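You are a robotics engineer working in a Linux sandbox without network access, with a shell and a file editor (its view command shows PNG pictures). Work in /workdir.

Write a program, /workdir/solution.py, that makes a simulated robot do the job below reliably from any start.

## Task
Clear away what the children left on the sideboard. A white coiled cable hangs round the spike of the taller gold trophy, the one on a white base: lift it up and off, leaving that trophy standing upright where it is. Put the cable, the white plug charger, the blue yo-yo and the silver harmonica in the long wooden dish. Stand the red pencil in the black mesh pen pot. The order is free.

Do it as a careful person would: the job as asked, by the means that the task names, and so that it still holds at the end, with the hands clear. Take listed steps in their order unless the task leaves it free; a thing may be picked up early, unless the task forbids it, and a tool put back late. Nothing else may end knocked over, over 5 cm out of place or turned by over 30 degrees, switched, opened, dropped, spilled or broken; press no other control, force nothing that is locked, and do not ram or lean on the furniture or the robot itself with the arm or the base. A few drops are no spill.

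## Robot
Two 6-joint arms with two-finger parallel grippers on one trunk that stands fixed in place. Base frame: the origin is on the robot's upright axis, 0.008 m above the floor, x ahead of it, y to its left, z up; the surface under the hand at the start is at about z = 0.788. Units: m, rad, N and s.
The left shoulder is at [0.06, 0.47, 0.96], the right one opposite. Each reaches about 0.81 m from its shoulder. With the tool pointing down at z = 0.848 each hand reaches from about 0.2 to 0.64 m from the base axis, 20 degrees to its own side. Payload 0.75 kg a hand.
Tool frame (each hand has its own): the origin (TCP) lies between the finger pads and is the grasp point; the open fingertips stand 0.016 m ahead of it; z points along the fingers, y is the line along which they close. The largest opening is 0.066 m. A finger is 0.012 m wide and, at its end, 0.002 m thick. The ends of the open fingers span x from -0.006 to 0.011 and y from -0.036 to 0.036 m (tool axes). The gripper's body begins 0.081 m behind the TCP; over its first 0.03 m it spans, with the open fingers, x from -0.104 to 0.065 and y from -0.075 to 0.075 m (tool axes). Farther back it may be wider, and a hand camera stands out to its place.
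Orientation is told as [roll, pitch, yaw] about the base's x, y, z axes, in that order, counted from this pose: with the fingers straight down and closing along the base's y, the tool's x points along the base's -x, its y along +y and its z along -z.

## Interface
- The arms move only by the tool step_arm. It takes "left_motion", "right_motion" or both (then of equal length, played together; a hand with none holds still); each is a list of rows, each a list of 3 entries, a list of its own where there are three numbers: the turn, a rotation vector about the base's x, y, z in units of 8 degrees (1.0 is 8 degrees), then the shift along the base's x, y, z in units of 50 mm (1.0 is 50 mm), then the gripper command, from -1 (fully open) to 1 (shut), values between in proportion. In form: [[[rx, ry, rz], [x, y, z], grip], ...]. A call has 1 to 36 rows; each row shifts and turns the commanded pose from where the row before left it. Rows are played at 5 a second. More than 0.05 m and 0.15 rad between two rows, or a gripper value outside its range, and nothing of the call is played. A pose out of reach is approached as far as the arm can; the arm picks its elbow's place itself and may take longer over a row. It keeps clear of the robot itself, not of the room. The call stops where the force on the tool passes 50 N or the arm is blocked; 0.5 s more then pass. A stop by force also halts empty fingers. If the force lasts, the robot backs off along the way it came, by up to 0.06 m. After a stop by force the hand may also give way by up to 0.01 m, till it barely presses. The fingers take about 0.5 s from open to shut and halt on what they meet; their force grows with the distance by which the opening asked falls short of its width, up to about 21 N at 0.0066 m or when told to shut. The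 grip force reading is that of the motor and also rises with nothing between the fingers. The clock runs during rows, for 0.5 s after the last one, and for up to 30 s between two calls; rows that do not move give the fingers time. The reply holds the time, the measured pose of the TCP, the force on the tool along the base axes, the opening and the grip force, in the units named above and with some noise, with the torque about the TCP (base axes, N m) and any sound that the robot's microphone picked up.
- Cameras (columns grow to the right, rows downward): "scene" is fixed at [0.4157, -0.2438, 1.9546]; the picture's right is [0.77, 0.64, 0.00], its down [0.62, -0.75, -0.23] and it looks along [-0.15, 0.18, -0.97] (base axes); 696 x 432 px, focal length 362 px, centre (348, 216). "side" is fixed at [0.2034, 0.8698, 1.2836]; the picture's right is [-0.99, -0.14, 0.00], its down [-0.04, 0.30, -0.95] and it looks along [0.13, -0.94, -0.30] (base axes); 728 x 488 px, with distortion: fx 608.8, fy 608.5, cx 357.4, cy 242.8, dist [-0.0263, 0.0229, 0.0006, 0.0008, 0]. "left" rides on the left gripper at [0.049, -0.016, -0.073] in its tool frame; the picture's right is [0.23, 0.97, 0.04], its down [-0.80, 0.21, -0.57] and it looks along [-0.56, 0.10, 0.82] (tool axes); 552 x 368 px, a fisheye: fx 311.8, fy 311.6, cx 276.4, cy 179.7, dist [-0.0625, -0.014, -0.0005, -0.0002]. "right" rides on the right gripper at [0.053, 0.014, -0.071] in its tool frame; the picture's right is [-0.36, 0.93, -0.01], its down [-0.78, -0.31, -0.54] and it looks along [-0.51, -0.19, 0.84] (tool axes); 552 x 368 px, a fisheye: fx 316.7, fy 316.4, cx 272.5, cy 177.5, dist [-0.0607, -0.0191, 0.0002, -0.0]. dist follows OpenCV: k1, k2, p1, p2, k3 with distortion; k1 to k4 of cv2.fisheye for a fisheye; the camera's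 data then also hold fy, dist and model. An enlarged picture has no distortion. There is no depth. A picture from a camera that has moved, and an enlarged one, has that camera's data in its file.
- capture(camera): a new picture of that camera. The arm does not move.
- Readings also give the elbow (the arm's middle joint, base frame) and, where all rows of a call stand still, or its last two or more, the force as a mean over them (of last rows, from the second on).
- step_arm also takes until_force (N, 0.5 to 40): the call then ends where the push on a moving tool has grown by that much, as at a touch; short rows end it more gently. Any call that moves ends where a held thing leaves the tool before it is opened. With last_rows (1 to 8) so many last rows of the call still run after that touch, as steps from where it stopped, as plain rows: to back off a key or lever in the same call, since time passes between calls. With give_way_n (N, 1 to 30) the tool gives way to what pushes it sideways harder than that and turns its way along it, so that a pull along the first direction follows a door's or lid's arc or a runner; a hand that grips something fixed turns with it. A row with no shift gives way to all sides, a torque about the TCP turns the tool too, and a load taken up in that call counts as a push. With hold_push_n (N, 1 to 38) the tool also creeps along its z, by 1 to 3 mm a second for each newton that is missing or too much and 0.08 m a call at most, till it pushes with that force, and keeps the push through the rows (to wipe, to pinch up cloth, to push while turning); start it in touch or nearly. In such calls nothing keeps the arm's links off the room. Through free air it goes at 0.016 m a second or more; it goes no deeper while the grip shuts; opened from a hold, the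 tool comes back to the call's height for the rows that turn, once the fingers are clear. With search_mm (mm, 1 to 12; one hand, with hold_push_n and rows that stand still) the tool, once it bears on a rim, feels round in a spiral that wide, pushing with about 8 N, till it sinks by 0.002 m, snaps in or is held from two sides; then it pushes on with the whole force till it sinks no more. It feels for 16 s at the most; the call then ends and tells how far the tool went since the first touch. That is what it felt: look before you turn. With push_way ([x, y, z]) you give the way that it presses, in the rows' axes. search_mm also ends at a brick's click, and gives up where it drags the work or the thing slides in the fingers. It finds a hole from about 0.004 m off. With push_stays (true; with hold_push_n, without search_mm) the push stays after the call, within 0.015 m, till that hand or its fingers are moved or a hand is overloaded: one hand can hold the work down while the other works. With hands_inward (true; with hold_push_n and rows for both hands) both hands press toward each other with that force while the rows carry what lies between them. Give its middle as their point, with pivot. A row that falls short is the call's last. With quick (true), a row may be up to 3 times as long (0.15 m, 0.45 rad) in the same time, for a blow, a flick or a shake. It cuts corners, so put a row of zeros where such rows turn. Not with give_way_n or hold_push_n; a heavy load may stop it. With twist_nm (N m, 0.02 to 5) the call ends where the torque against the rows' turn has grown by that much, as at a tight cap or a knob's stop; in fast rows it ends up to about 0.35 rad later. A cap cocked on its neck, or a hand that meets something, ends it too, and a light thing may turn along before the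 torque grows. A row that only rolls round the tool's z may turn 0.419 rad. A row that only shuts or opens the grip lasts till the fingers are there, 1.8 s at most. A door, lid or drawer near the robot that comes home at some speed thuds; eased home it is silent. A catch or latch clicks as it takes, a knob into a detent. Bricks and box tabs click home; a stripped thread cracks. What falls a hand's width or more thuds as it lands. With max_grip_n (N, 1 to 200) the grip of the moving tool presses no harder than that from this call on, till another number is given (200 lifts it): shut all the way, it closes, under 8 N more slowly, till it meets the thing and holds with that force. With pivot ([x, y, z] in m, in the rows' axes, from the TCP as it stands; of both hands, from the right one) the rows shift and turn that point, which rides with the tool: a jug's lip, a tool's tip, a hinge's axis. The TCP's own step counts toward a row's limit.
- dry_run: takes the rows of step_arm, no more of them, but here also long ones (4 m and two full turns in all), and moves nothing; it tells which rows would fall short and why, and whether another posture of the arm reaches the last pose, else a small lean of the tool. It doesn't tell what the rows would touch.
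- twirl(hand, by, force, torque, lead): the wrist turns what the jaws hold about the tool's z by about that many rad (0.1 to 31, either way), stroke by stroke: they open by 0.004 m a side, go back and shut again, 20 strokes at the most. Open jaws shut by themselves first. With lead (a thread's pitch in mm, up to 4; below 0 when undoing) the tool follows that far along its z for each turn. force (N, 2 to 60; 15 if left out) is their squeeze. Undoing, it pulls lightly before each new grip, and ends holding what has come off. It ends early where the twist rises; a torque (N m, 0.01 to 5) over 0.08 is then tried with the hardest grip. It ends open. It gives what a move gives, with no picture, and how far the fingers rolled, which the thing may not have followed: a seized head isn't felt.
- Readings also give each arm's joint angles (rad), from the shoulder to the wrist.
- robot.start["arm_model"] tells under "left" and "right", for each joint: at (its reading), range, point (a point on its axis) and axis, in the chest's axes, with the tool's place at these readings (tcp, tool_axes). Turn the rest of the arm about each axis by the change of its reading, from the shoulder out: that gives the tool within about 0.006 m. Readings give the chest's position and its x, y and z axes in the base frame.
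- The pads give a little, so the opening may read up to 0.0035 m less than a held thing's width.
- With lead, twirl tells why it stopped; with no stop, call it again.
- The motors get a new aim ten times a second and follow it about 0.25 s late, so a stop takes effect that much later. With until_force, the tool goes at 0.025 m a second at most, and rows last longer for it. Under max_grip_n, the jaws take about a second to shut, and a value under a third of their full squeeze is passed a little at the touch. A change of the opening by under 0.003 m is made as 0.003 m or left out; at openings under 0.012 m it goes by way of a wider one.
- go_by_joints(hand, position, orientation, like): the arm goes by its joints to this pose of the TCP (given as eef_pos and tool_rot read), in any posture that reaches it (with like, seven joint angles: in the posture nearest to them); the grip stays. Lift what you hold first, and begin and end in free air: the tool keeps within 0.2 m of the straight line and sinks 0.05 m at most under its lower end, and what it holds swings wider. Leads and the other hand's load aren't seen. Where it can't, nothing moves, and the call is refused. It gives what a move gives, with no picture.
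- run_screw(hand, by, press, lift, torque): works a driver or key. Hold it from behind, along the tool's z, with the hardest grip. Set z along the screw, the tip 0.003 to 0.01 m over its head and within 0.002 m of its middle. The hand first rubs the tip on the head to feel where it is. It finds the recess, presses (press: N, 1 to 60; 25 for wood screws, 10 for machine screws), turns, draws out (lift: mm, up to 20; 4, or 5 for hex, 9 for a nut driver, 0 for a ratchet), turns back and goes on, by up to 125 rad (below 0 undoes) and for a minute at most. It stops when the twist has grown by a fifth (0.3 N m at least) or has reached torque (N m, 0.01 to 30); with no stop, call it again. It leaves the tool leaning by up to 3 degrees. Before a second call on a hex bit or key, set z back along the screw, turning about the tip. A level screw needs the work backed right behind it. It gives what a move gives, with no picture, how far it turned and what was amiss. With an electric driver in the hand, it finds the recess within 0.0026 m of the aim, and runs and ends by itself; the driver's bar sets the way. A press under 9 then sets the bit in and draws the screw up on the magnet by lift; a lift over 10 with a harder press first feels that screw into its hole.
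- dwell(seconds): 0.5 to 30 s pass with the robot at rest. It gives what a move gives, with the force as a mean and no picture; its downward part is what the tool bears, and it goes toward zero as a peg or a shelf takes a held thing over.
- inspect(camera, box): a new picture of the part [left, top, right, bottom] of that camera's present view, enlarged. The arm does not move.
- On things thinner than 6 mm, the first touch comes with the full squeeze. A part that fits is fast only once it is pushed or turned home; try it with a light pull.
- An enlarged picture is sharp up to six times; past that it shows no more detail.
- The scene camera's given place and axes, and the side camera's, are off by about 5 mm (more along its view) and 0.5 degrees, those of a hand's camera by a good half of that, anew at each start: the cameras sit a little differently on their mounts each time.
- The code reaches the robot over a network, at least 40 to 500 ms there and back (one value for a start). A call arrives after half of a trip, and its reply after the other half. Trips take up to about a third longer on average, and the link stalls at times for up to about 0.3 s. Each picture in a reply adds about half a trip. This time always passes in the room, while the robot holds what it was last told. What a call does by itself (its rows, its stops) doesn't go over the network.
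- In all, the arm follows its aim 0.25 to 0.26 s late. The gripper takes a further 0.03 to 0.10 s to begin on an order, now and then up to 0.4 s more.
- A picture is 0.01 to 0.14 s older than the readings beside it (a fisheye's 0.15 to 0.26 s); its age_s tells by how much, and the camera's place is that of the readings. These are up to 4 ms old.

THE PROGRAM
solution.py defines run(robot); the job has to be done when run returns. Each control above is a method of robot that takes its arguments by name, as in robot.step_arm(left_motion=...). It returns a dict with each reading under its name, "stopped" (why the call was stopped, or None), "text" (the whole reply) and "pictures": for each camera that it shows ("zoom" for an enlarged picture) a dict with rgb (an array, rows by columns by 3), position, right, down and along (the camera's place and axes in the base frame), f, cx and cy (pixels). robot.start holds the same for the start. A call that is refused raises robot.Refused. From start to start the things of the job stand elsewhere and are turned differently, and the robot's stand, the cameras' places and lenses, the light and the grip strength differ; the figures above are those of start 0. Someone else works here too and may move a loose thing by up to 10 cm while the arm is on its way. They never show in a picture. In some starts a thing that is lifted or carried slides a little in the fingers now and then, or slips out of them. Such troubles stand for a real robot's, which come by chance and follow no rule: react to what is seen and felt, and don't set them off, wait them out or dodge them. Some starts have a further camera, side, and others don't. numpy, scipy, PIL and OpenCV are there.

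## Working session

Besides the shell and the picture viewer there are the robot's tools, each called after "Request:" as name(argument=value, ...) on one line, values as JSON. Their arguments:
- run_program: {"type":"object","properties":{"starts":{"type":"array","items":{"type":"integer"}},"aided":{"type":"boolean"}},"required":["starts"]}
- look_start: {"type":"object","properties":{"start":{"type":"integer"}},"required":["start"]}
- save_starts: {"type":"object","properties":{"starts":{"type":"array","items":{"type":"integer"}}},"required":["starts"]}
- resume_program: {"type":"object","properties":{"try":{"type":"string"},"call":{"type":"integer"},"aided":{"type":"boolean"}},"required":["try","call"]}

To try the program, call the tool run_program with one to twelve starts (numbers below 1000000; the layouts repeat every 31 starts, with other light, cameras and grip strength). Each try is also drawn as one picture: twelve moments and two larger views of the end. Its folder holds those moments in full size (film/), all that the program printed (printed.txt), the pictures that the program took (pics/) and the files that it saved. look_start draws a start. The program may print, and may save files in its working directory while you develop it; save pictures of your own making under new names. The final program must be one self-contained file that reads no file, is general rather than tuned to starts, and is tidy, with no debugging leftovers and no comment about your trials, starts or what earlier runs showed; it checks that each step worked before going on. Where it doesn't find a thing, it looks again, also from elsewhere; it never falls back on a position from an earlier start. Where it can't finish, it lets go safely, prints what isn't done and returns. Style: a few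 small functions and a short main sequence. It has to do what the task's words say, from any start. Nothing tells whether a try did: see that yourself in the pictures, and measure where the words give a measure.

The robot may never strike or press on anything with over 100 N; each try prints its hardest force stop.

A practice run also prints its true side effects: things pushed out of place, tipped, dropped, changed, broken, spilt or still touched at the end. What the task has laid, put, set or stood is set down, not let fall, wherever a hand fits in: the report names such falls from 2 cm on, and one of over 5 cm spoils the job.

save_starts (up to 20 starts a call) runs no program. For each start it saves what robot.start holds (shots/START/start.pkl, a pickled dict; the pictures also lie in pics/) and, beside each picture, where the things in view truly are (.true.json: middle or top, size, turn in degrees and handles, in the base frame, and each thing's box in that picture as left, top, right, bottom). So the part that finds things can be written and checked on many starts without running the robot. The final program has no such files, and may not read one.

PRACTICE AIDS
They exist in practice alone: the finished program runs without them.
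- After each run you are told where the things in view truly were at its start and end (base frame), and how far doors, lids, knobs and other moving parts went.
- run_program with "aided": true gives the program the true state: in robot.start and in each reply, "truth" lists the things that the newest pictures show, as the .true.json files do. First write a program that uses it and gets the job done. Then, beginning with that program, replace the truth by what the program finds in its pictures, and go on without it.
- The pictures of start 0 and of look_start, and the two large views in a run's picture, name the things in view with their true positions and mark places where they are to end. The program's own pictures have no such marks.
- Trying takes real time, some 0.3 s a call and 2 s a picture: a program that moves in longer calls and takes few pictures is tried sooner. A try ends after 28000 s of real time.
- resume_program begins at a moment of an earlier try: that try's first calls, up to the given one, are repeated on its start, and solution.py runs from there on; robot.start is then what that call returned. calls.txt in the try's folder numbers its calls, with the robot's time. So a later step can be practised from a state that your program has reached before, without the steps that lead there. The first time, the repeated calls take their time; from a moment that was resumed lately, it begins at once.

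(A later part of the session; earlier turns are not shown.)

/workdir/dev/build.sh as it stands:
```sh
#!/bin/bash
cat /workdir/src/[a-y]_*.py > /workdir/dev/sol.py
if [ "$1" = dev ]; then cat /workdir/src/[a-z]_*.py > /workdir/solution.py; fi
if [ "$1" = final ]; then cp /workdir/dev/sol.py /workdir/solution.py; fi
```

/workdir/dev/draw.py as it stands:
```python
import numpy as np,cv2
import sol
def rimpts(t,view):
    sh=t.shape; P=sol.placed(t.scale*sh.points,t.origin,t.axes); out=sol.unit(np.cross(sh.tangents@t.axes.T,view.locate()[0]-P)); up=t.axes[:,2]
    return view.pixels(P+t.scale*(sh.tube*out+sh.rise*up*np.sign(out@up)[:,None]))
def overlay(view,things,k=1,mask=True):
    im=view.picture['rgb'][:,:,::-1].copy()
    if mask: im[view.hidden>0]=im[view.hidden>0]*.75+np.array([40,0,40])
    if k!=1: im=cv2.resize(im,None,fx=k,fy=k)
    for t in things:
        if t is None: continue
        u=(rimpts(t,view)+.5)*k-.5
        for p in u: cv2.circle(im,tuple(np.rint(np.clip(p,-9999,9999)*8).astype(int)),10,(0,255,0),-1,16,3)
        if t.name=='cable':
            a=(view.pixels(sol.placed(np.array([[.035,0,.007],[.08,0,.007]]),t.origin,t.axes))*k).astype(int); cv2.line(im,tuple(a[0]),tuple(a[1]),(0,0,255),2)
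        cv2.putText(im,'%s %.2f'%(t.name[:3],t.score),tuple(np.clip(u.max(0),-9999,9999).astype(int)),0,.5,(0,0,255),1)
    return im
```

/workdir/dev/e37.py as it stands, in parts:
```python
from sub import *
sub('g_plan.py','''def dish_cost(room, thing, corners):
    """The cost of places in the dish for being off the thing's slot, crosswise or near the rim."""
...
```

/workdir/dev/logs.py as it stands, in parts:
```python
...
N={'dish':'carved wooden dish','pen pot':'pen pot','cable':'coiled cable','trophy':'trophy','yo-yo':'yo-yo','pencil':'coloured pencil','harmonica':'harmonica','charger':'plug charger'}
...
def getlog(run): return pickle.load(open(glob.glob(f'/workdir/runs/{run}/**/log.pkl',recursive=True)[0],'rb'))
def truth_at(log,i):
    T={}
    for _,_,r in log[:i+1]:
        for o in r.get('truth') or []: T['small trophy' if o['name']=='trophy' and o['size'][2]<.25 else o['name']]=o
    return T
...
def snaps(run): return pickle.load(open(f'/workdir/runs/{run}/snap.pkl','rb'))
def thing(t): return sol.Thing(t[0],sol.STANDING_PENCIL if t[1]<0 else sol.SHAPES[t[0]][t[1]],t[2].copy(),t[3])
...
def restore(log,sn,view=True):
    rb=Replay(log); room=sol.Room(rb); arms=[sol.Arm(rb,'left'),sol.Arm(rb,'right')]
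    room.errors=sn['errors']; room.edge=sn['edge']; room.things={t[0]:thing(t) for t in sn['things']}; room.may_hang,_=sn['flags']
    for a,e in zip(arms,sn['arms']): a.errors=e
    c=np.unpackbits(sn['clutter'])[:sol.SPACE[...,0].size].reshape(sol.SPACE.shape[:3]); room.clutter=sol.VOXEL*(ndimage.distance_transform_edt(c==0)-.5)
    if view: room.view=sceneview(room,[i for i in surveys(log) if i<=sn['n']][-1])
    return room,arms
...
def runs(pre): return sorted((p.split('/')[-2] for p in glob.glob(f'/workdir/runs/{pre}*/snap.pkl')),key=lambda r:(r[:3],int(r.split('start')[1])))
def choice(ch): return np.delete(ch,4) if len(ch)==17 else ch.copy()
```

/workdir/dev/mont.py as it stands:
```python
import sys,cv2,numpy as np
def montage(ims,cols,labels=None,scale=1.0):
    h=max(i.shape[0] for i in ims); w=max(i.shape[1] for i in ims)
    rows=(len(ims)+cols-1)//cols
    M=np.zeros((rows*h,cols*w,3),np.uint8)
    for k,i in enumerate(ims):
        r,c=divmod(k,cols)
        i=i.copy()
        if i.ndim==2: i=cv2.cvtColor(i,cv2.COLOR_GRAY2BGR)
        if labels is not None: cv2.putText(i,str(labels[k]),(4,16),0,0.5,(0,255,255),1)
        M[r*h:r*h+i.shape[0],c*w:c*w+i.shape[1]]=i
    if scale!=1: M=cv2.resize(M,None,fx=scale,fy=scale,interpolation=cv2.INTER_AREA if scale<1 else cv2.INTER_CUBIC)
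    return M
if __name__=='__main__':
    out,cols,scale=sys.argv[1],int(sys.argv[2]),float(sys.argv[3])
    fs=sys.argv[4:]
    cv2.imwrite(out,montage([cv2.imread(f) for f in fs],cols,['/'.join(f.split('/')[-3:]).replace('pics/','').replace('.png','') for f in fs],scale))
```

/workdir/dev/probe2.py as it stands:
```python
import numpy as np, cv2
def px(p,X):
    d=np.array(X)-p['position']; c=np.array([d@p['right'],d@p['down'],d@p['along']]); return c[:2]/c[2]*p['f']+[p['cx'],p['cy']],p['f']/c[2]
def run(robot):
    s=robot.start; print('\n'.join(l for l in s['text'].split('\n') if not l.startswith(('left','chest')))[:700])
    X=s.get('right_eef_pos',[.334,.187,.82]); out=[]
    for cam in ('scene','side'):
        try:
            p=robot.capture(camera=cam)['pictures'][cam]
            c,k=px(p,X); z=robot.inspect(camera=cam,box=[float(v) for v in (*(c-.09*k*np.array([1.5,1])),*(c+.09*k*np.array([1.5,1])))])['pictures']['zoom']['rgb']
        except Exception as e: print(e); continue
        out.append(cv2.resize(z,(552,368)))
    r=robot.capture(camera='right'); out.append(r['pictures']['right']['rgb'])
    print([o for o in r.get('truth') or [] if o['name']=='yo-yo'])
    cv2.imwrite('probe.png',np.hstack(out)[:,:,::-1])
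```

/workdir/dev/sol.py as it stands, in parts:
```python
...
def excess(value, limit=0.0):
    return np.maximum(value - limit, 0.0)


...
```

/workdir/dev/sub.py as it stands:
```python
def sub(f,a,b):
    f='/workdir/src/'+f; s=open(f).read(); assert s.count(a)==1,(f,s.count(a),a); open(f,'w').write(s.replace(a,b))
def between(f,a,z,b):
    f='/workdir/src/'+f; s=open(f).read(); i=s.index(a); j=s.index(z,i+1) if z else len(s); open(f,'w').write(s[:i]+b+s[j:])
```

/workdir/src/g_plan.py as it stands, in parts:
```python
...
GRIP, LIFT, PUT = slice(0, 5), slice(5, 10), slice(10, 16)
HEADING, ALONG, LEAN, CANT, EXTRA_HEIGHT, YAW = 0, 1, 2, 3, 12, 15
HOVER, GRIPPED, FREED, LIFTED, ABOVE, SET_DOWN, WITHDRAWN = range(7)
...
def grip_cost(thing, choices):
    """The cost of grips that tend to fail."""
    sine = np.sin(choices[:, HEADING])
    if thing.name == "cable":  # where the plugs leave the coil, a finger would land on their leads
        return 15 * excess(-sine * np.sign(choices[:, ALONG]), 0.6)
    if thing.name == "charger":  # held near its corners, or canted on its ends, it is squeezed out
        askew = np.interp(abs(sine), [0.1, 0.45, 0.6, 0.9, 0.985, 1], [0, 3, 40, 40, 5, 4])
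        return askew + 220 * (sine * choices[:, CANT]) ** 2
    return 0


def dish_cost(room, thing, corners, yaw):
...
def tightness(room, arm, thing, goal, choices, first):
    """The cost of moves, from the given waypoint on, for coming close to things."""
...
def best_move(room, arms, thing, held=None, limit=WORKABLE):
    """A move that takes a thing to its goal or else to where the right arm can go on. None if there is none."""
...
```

Request:
resume_program(try="023_start203466", call=135, aided=true)

```text
start 203466: the program ran to its end; ended at 296 s after 5 calls; force stops 0; side effects: yoyo is still touched; picture: runs/028_start203466/film.png
truly, at the start (base frame, m): coiled cable middle [0.428, 0.18, 1.014]; carved wooden dish middle [0.607, -0.288, 0.821], turned -112.0 degrees; plug charger middle [0.578, -0.009, 0.81], turned -168.0 degrees; yo-yo middle [0.334, 0.187, 0.815], turned -16.0 degrees; harmonica middle [0.348, -0.123, 0.807], turned 30.0 degrees; coloured pencil middle [0.452, -0.064, 0.8], turned -94.0 degrees; pen pot middle [0.337, -0.374, 0.846], turned 114.0 degrees; trophy middle [0.425, 0.189, 0.96], turned -78.0 degrees; disc player eject button middle [0.452, 0.618, 0.827], slid to -0.0 (shut 0.0, open 0.003); disc player play button middle [0.445, 0.531, 0.827], slid to -0.0 (shut 0.0, open 0.003); disc player power button middle [0.442, 0.496, 0.827], slid to -0.0 (shut 0.0, open 0.003); disc tray middle [0.533, 0.71, 0.821], slid to 0.0 (shut 0.0, open 0.148); disc player middle [0.565, 0.637, 0.825], turned -94.0 degrees
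truly, at the end (base frame, m): coiled cable middle [0.617, -0.288, 0.812]; carved wooden dish middle [0.607, -0.288, 0.821], turned -112.0 degrees; plug charger middle [0.578, -0.009, 0.81], turned -168.0 degrees; yo-yo middle [0.334, 0.17, 0.874], turned -12.0 degrees; harmonica middle [0.348, -0.123, 0.807], turned 30.0 degrees; coloured pencil middle [0.452, -0.064, 0.8], turned -94.0 degrees; pen pot middle [0.337, -0.374, 0.846], turned 114.0 degrees; trophy middle [0.424, 0.188, 0.96], turned -78.0 degrees; disc player power button middle [0.442, 0.496, 0.827], slid to -0.0 (shut 0.0, open 0.003); framed certificate middle [0.69, 0.08, 0.927], turned -94.0 degrees; trophy middle [0.697, 0.216, 0.894], turned -94.0 degrees; disc player play button middle [0.445, 0.531, 0.827], slid to -0.0 (shut 0.0, open 0.003)
truly, parts that move: disc player eject button slides from 0 (shut) to 3 (open) mm: -0 at the start, -0 to -0 on the way, -0 at the end; disc player play button slides from 0 (shut) to 3 (open) mm: -0 at the start, -0 to -0 on the way, -0 at the end; disc player power button slides from 0 (shut) to 3 (open) mm: -0 at the start, -0 to -0 on the way, -0 at the end; disc tray slides from 0 (shut) to 148 (open) mm: 0 at the start, 0 to 0 on the way, 0 at the end
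t: 295.8
right_eef_pos: [0.3261, 0.1759, 0.8904]
right_tool_rot: [-0.134, -0.77, 1.45]
right_wrist_force: [2.1, 6.6, -8.2]
right_ft_torque: [0.24, -0.21, -0.05]
right_gripper_width: 0.0494
right_grasp_force: 32.9
right_joint angles: [1.161, 0.874, 0.0, 0.948, 0.131, 0.548, -0.319]
right_elbow: [0.1672, -0.2241, 1.107]
right joints allow a turn about the tool's z of: [3.316, -2.618]
[{'name': 'yo-yo', 'centre': [0.334, 0.17, 0.874], 'size': [0.052, 0.052, 0.036], 'yaw': -12.0, 'tilt': 3, 'foot_top_z': [0.854, 0.894]}]
```

```bash
cd /workdir && cp dev/final_v3.py solution.py && ls -d runs/02[4-9]* && cp $(find runs/028_start203466 -name probe.png | head -1) view/m3.png
```

```text
runs/024_start203466
runs/025_start203466
runs/026_start203466
runs/027_start203466
runs/028_start203466
```

View /workdir/view/m3.png

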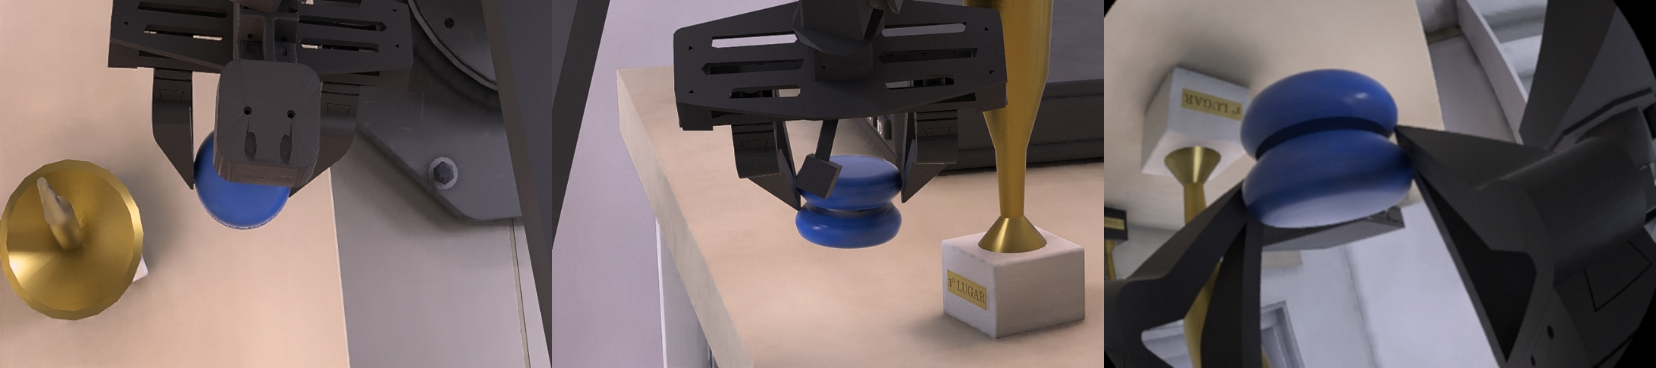

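```bash
cd /workdir && cp dev/probe2.py solution.py
```

```text
(no output)
```

Request:
resume_program(try="023_start203466", call=136, aided=true)

```text
start 203466: the program ran to its end; ended at 298 s after 5 calls; force stops 0; side effects: yoyo is still touched; picture: runs/029_start203466/film.png
truly, at the start (base frame, m): coiled cable middle [0.428, 0.18, 1.014]; carved wooden dish middle [0.607, -0.288, 0.821], turned -112.0 degrees; plug charger middle [0.578, -0.009, 0.81], turned -168.0 degrees; yo-yo middle [0.334, 0.187, 0.815], turned -16.0 degrees; harmonica middle [0.348, -0.123, 0.807], turned 30.0 degrees; coloured pencil middle [0.452, -0.064, 0.8], turned -94.0 degrees; pen pot middle [0.337, -0.374, 0.846], turned 114.0 degrees; trophy middle [0.425, 0.189, 0.96], turned -78.0 degrees; disc player eject button middle [0.452, 0.618, 0.827], slid to -0.0 (shut 0.0, open 0.003); disc player play button middle [0.445, 0.531, 0.827], slid to -0.0 (shut 0.0, open 0.003); disc player power button middle [0.442, 0.496, 0.827], slid to -0.0 (shut 0.0, open 0.003); disc tray middle [0.533, 0.71, 0.821], slid to 0.0 (shut 0.0, open 0.148); disc player middle [0.565, 0.637, 0.825], turned -94.0 degrees
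truly, at the end (base frame, m): coiled cable middle [0.617, -0.288, 0.812]; carved wooden dish middle [0.607, -0.288, 0.821], turned -112.0 degrees; plug charger middle [0.578, -0.009, 0.81], turned -168.0 degrees; yo-yo middle [0.288, 0.065, 1.003], turned -8.0 degrees; harmonica middle [0.348, -0.123, 0.807], turned 30.0 degrees; coloured pencil middle [0.452, -0.064, 0.8], turned -94.0 degrees; pen pot middle [0.337, -0.374, 0.846], turned 114.0 degrees; trophy middle [0.424, 0.188, 0.96], turned -78.0 degrees; framed certificate middle [0.69, 0.08, 0.927], turned -94.0 degrees
truly, parts that move: disc player eject button slides from 0 (shut) to 3 (open) mm: -0 at the start, -0 to -0 on the way, -0 at the end; disc player play button slides from 0 (shut) to 3 (open) mm: -0 at the start, -0 to -0 on the way, -0 at the end; disc player power button slides from 0 (shut) to 3 (open) mm: -0 at the start, -0 to -0 on the way, -0 at the end; disc tray slides from 0 (shut) to 148 (open) mm: 0 at the start, 0 to 0 on the way, 0 at the end
t: 297.9
right_eef_pos: [0.2801, 0.0737, 1.0213]
right_tool_rot: [-0.227, -0.7, 1.574]
right_wrist_force: [9.0, 19.3, 0.2]
right_ft_torque: [0.33, -0.01, -0.08]
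right_gripper_width: 0.0494
right_grasp_force: 32.9
right_joint angles: [1.173, 0.347, 0.0, 1.396, 0.063, 0.67, -0.354]
right_elbow: [0.1212, -0.3241, 1.222]
right joints allow a turn about the tool's z of: [3.316, -2.618]
[{'name': 'yo-yo', 'centre': [0.288, 0.065, 1.003], 'size': [0.052, 0.052, 0.036], 'yaw': -8.0, 'tilt': 3, 'foot_top_z': [0.983, 1.023]}]
```

```bash
cd /workdir && cp dev/final_v3.py solution.py && cp $(find runs/029_start203466 -name probe.png | head -1) view/m3.png
```

```text
(no output)
```

View /workdir/view/m3.png

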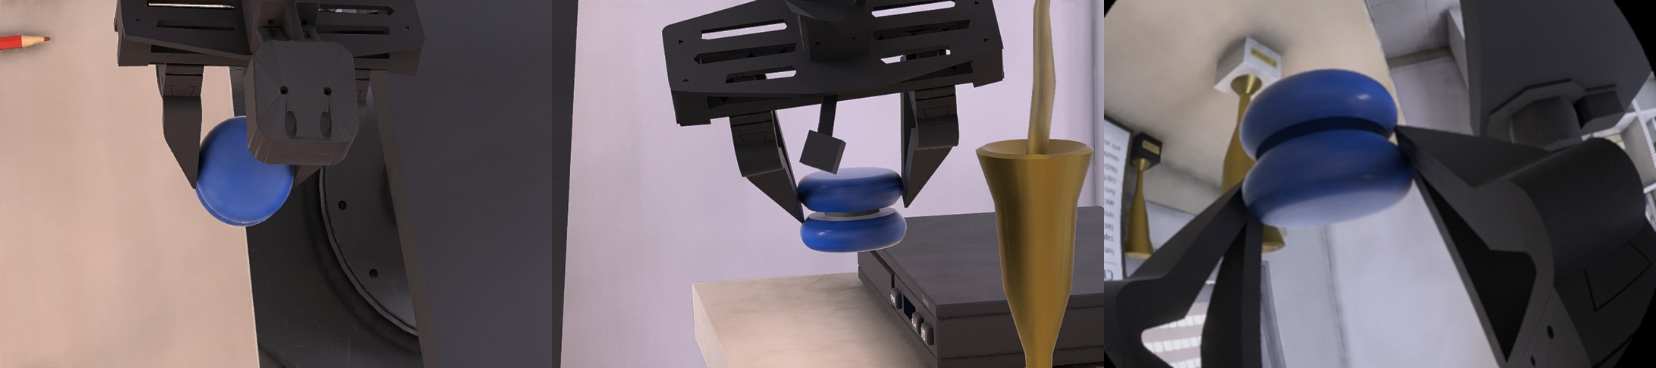

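```bash
cd /workdir/dev && python3 v32.py end 023; cat fails.py; ls -d ../runs/*/snap.pkl | sed 's/.*runs.//; s/_.*//' | sort | uniq -c | tr '\n' ' '
```

```text
{'173725': 7, '182222': 7, '186470': 6, '190719': 7, '194967': 8, '199218': 6, '203466': 13, '207714': 9, '216210': 6, '220460': 7, '403031': 7, '434084': 7}
import sys,glob,re
for d in sorted(glob.glob('/workdir/runs/'+sys.argv[1]+'*')):
    try: L=open(d+'/notes.txt').read().split('\n')
    except Exception: continue
    print('==',d[14:],[re.search(r'\(.*\)',l).group() for l in L if 'adjust' in l][-1:]); cur=[]
    for l in L:
        if 'MOVE' in l: cur=[l.split(' [')[0]]
        elif 'grip 66.0 ->' in l or 'pick_up' in l or ('route' in l and 'None' not in l): pass
        else: cur.append(re.sub(r' +',' ',l))
        if 'END False' in l: print(' ; '.join(cur))
      6 008       8 009      12 010      12 012      12 013      12 014      12 015       1 016      12 017       1 020       1 022 
```

View /workdir/view/m1.png

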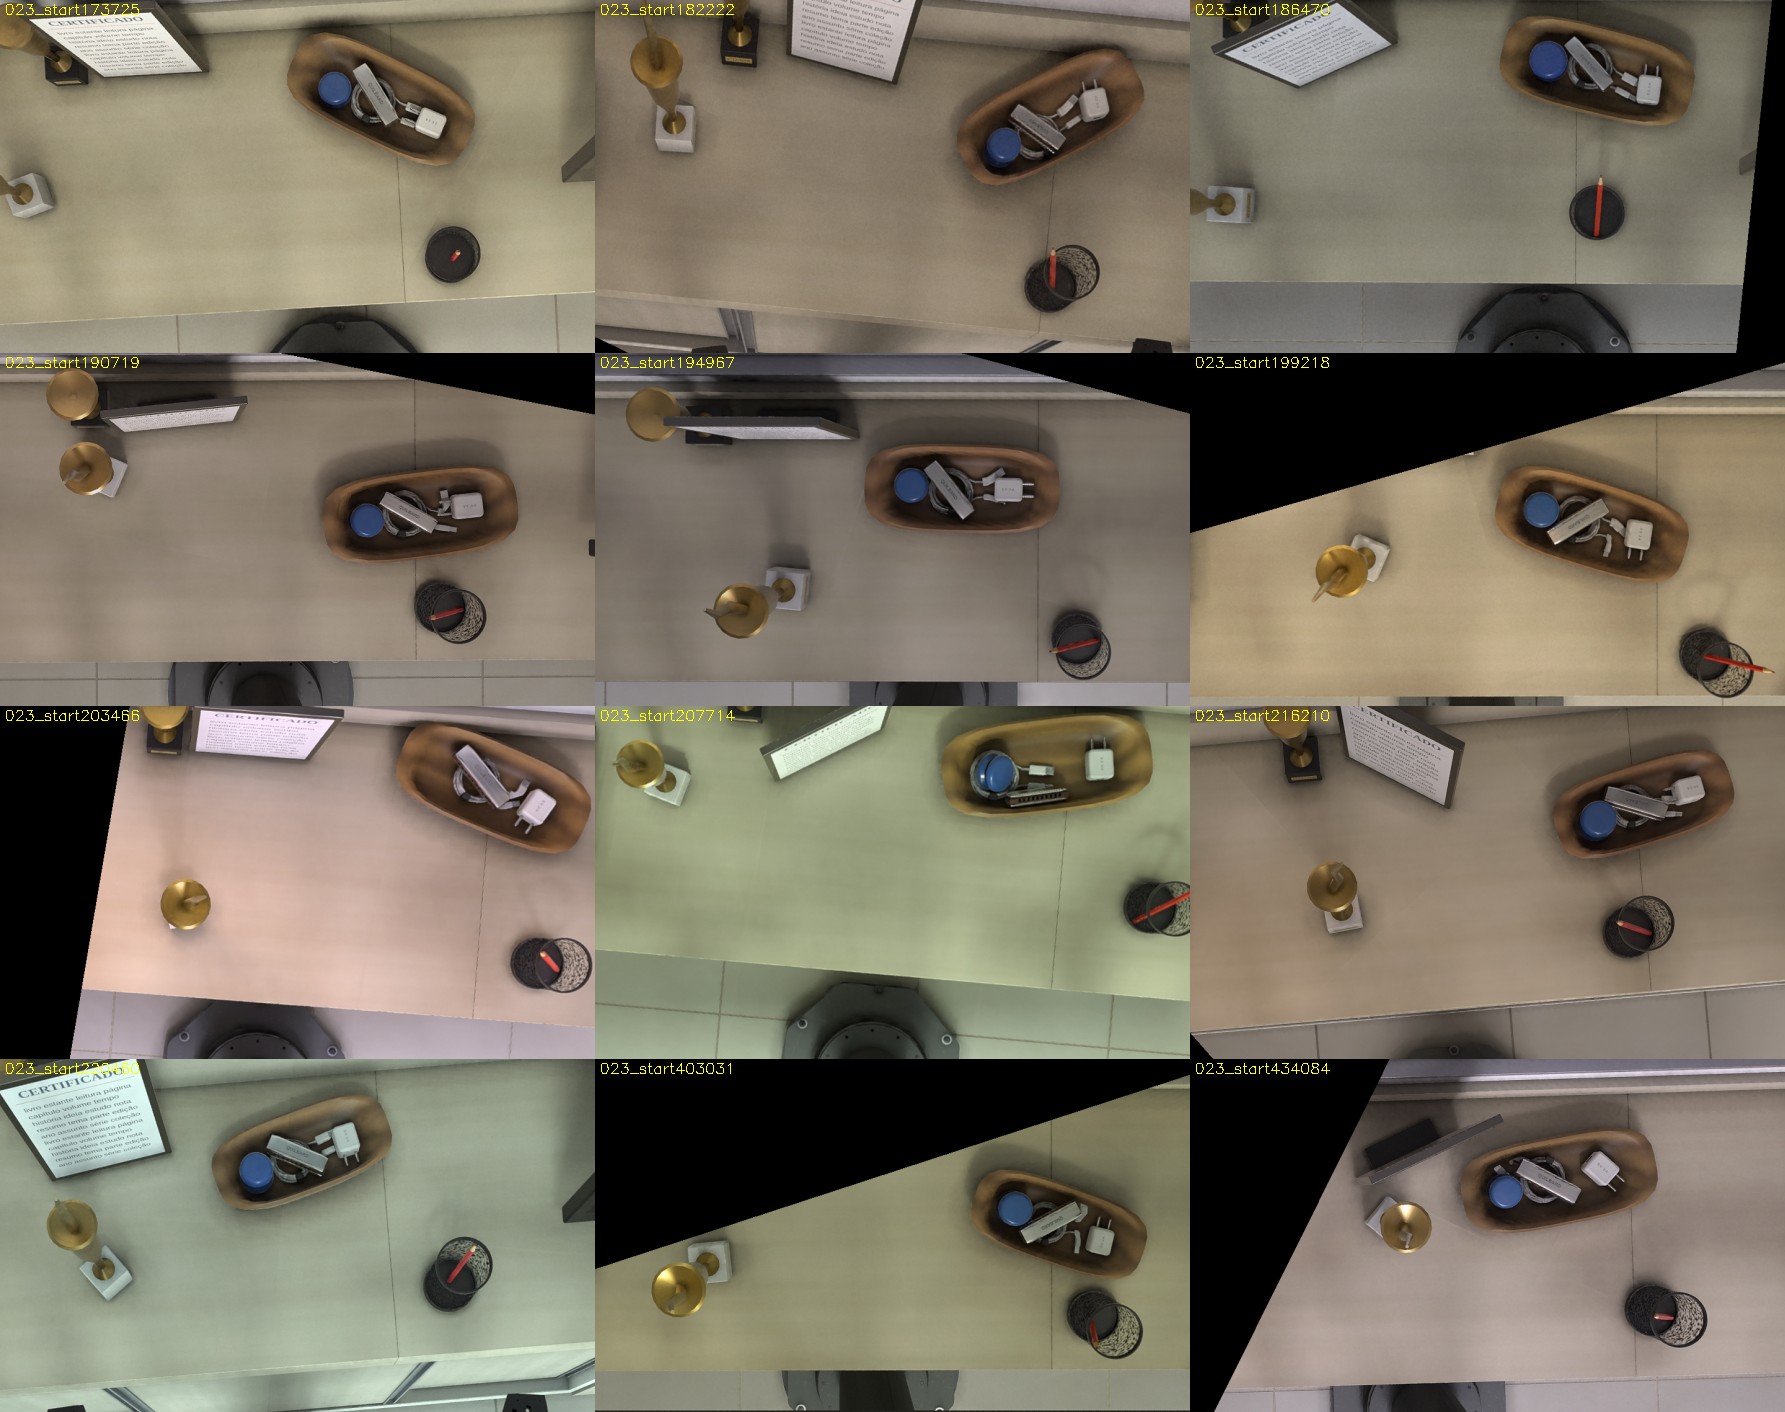

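```bash
cd /workdir/dev && python3 v32.py all 023_start207714 023_start194967 && cat > e43.py <<'E'
from logs import *
import re
rows=[]
for pre in ('009','010','012','013','014','015','016','017','020','022'):
  for run in runs(pre):
    S=snaps(run); L=open(f'/workdir/runs/{run}/notes.txt').read().split('\n'); ends=[('END True' in l) for l in L if '] END' in l]
    mv=[s for s in S if s['tag']=='move']; en=[s for s in S if s['tag']=='end']; log=None
    for m,e,ok in zip(mv,en,ends):
        side,t,goal,ch,cost=m['move']; ch=choice(ch)
        if t[0]=='yo-yo':
            d=t[2][0]-m['edge'][0]-m['edge'][1]*t[2][1]; rows.append((ch[2],ch[3],ch[4],d,ok))
        if not ok:
            log=log or getlog(run)
            st=[(i,log[i][2].get('stopped')) for i in range(m['n'],e['n']+1) if log[i][2].get('stopped')]
            if st:
                a=truth_at(log,m['n'])[N[t[0]]]; nx=[s['n'] for s in S if s['tag']=='survey' and s['n']>e['n']]
                b=truth_at(log,nx[0])[N[t[0]]] if nx else a; i=st[0][0]
                print(run,t[0],np.round(ch[2:5],2).tolist(),st[0][1][:40],'hand',np.round(log[i][2][side+'_eef_pos'],3).tolist(),'from',a['centre'],'to',b['centre'],b.get('tilt'))
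r=np.array(rows,float); print(len(r)); np.set_printoptions(precision=2)
for k,n in enumerate(('lean','cant','height','depth')): print(n,np.percentile(abs(r[:,k]),[0,10,25,50,75,90,100]))
E
python3 e43.py
```

```text
009_start4 cable [-1.03, -0.2, -0.01] stopped in row 5 (left hand): the held t hand [0.512, 0.334, 1.07] from [0.563, 0.337, 1.024] to [0.564, 0.34, 1.024] None
009_start4 charger [-0.33, -0.04, -0.02] stopped in row 5 (right hand): the held  hand [0.5, 0.006, 0.878] from [0.521, 0.012, 0.809] to [0.522, 0.008, 0.809] 0
009_start4 charger [0.53, 0.1, 0.09] stopped in row 5 (right hand): the held  hand [0.51, 0.058, 0.887] from [0.523, 0.062, 0.809] to [0.508, 0.045, 0.809] 0
012_start59 yo-yo [-0.31, 0.08, 0.08] stopped in row 9 (right hand): the held  hand [0.465, -0.039, 0.874] from [0.301, -0.011, 0.807] to [0.363, 0.015, 0.807] 180
013_start68 yo-yo [0.79, 0.26, -0.27] stopped in row 1 (right hand): the held  hand [0.34, 0.209, 0.907] from [0.336, 0.22, 0.82] to [0.346, 0.212, 0.82] 0
013_start93 charger [0.62, 0.16, 0.27] stopped in row 5 (right hand): the held  hand [0.403, 0.14, 0.88] from [0.412, 0.14, 0.799] to [0.401, 0.089, 0.799] 0
013_start93 charger [0.43, -0.04, -0.24] stopped in row 5 (right hand): the held  hand [0.385, 0.11, 0.874] from [0.401, 0.089, 0.799] to [0.356, 0.096, 0.804] 90
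014_start140 charger [-0.25, -0.04, 0.03] stopped in row 6 (right hand): the held  hand [0.376, 0.045, 0.884] from [0.372, 0.035, 0.814] to [0.377, 0.038, 0.814] 0
016_start999001 charger [-0.1, 0.29, 0.51] stopped in row 5 (right hand): the held  hand [0.338, 0.107, 0.88] from [0.332, 0.117, 0.807] to [0.331, 0.143, 0.812] 90
017_start18611 charger [-0.37, -0.17, -0.44] stopped in row 10 (right hand): the held hand [0.409, -0.097, 0.882] from [0.335, -0.099, 0.805] to [0.369, -0.082, 0.805] 0
95
lean [0.17 0.29 0.36 0.48 0.62 0.72 0.94]
cant [0.   0.03 0.05 0.1  0.15 0.19 0.29]
height [0.   0.01 0.04 0.19 0.5  0.75 0.99]
depth [0.03 0.04 0.05 0.07 0.11 0.13 0.22]
```

View /workdir/view/m1.png

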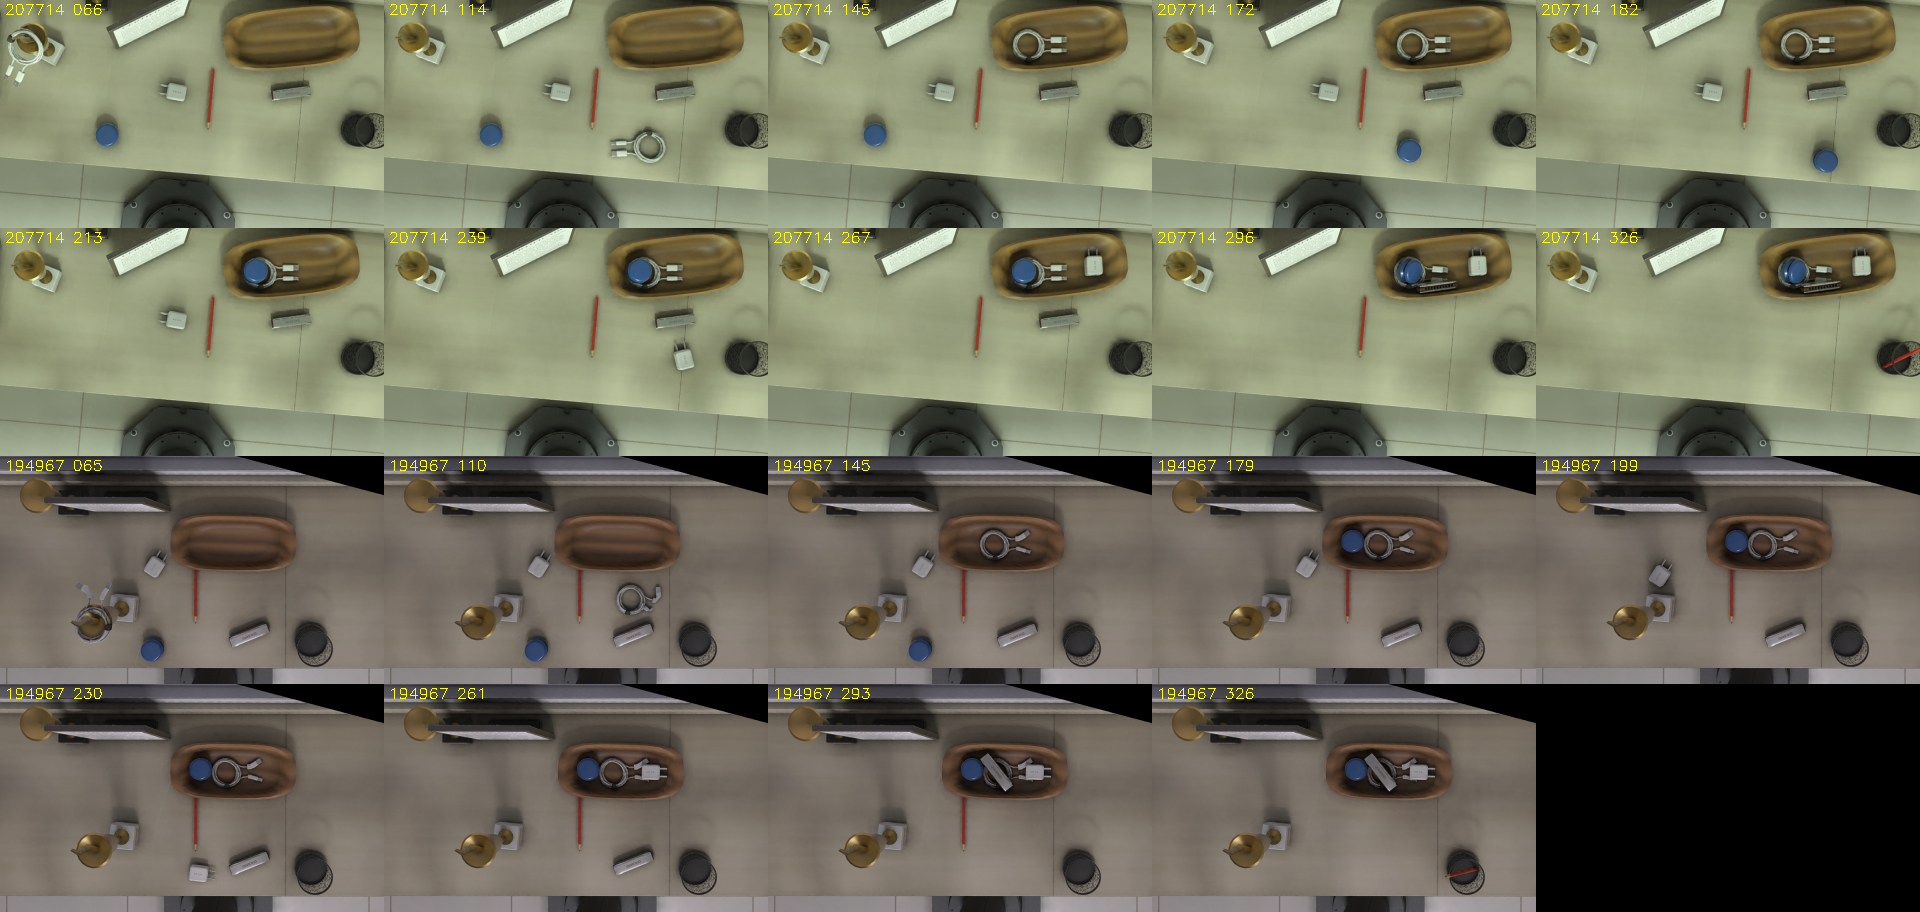

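```bash
cd /workdir/dev && python3 - <<'E'
from sub import *
sub('g_plan.py','HEADING, ALONG, LEAN, CANT, EXTRA_HEIGHT, YAW = 0, 1, 2, 3, 12, 15','HEADING, ALONG, LEAN, CANT, HEIGHT, EXTRA_HEIGHT, YAW = 0, 1, 2, 3, 4, 12, 15')
sub('g_plan.py','''        return askew + 220 * (sine * choices[:, CANT]) ** 2
''','''        return askew + 220 * (sine * choices[:, CANT]) ** 2
    if thing.name == "yo-yo":  # held high or canted, it hangs by the rim of its upper half alone
        return 40 * excess(abs(choices[:, CANT]) + abs(choices[:, HEIGHT]) / 8, 0.15)
''')
E
./build.sh none; nproc; cat > e44.py <<'E'
import os; os.environ['OMP_NUM_THREADS']=os.environ['OPENBLAS_NUM_THREADS']='1'
from logs import *
from multiprocessing import Pool
def one(run):
    S=[s for s in snaps(run) if s['tag']=='move' and s['move'][1][0]=='yo-yo'][:1]; out=[]
    for m in S:
        log=getlog(run); room,arms=restore(log,m,view=False); t=thing(m['move'][1]); new=sol.grip_cost; row=[run]
        for g in (lambda t,c:0*c[:,0],new):
            sol.grip_cost=g; mv=sol.best_move(room,arms,t); sol.grip_cost=new
            row.append(None if mv is None else (mv.arm.side[0],mv.goal,round(float(mv.cost),1),round(float(sol.tightness(room,mv.arm,t,mv.goal,mv.choice[None],0)[0]),1),round(float(abs(mv.choice[3])+abs(mv.choice[4])/8),2),round(float(mv.choice[12]),2)))
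        out.append(row)
    return out
R=[r for p in('010','012','013','014','015','017') for r in runs(p)]
with Pool(min(os.cpu_count(),6)) as p: rows=sum(p.map(one,R),[])
for r in rows:
    if None in r or r[1][4]>.22 or r[2][4]>.2 or r[1][1]!=r[2][1]: print(*r)
for k in(1,2):
    a=[r[k] for r in rows if r[k]]; print(len(a),'table',sum(x[1]=='table' for x in a),'tight',np.mean([x[3] for x in a]),'>0.2',sum(x[4]>.2 for x in a))
E
time python3 e44.py
```

```text
2
010_start21 ('l', 'dish', 8.8, 2.5, 0.27, 0.0) ('l', 'dish', 10.3, 3.2, 0.15, 0.09)
010_start27 ('l', 'dish', 8.9, 2.7, 0.28, 0.03) ('l', 'dish', 9.4, 2.7, 0.15, 0.08)
012_start32 ('l', 'dish', 8.7, 1.7, 0.36, -0.14) ('l', 'table', 2.7, 0.3, 0.03, -0.58)
012_start37 ('r', 'dish', 4.5, 0.9, 0.23, -0.03) ('r', 'dish', 4.7, 1.2, 0.15, -0.85)
013_start52 ('l', 'dish', 9.8, 2.2, 0.24, 0.07) ('l', 'table', 2.5, 0.4, 0.04, -0.45)
013_start68 ('r', 'dish', 5.5, 1.3, 0.26, -0.06) ('l', 'dish', 5.8, 1.5, 0.15, -0.0)
014_start135 ('r', 'dish', 7.6, 2.5, 0.29, -0.19) ('r', 'dish', 7.7, 3.6, 0.15, -0.02)
014_start144 ('r', 'dish', 6.3, 2.3, 0.24, -0.11) ('r', 'dish', 7.7, 3.1, 0.15, 0.03)
014_start148 ('r', 'dish', 5.5, 1.9, 0.24, -0.49) ('r', 'dish', 4.6, 2.0, 0.14, -0.76)
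014_start151 ('l', 'dish', 8.9, 2.6, 0.34, -0.02) ('l', 'table', 1.3, 0.4, 0.02, -0.92)
015_start137 ('r', 'dish', 4.2, 1.3, 0.25, -0.02) ('r', 'dish', 6.7, 3.2, 0.15, -0.09)
015_start50001 ('r', 'dish', 6.4, 2.0, 0.24, -0.14) ('r', 'dish', 7.6, 3.2, 0.15, -0.11)
017_start9306 ('r', 'dish', 5.4, 1.5, 0.26, -0.02) ('l', 'dish', 6.0, 1.6, 0.14, -0.05)
017_start15510 ('l', 'dish', 5.9, 1.7, 0.24, -0.26) ('l', 'dish', 6.7, 2.8, 0.15, -0.12)
017_start18611 ('r', 'dish', 8.1, 2.2, 0.33, -0.08) ('r', 'dish', 8.3, 3.6, 0.15, -0.01)
017_start27921 ('l', 'dish', 9.2, 3.0, 0.3, -0.12) ('l', 'table', 2.1, 0.4, 0.01, -0.14)
017_start34127 ('l', 'dish', 8.9, 3.0, 0.26, -0.15) ('l', 'table', 2.2, 0.5, 0.02, -0.6)
72 table 4 tight 1.4625000000000001 >0.2 22
72 table 9 tight 1.488888888888889 >0.2 0
real	7m41.496s
user	14m45.192s
sys	0m12.027s
```

```bash
cd /workdir && dev/build.sh final && cp solution.py dev/final_v4.py && diff dev/final_v3.py solution.py; python3 -m py_compile solution.py
```

```text
1037c1037
< HEADING, ALONG, LEAN, CANT, EXTRA_HEIGHT, YAW = 0, 1, 2, 3, 12, 15
---
> HEADING, ALONG, LEAN, CANT, HEIGHT, EXTRA_HEIGHT, YAW = 0, 1, 2, 3, 4, 12, 15
1120a1121,1122
>     if thing.name == "yo-yo":  # held high or canted, it hangs by the rim of its upper half alone
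>         return 40 * excess(abs(choices[:, CANT]) + abs(choices[:, HEIGHT]) / 8, 0.15)
```

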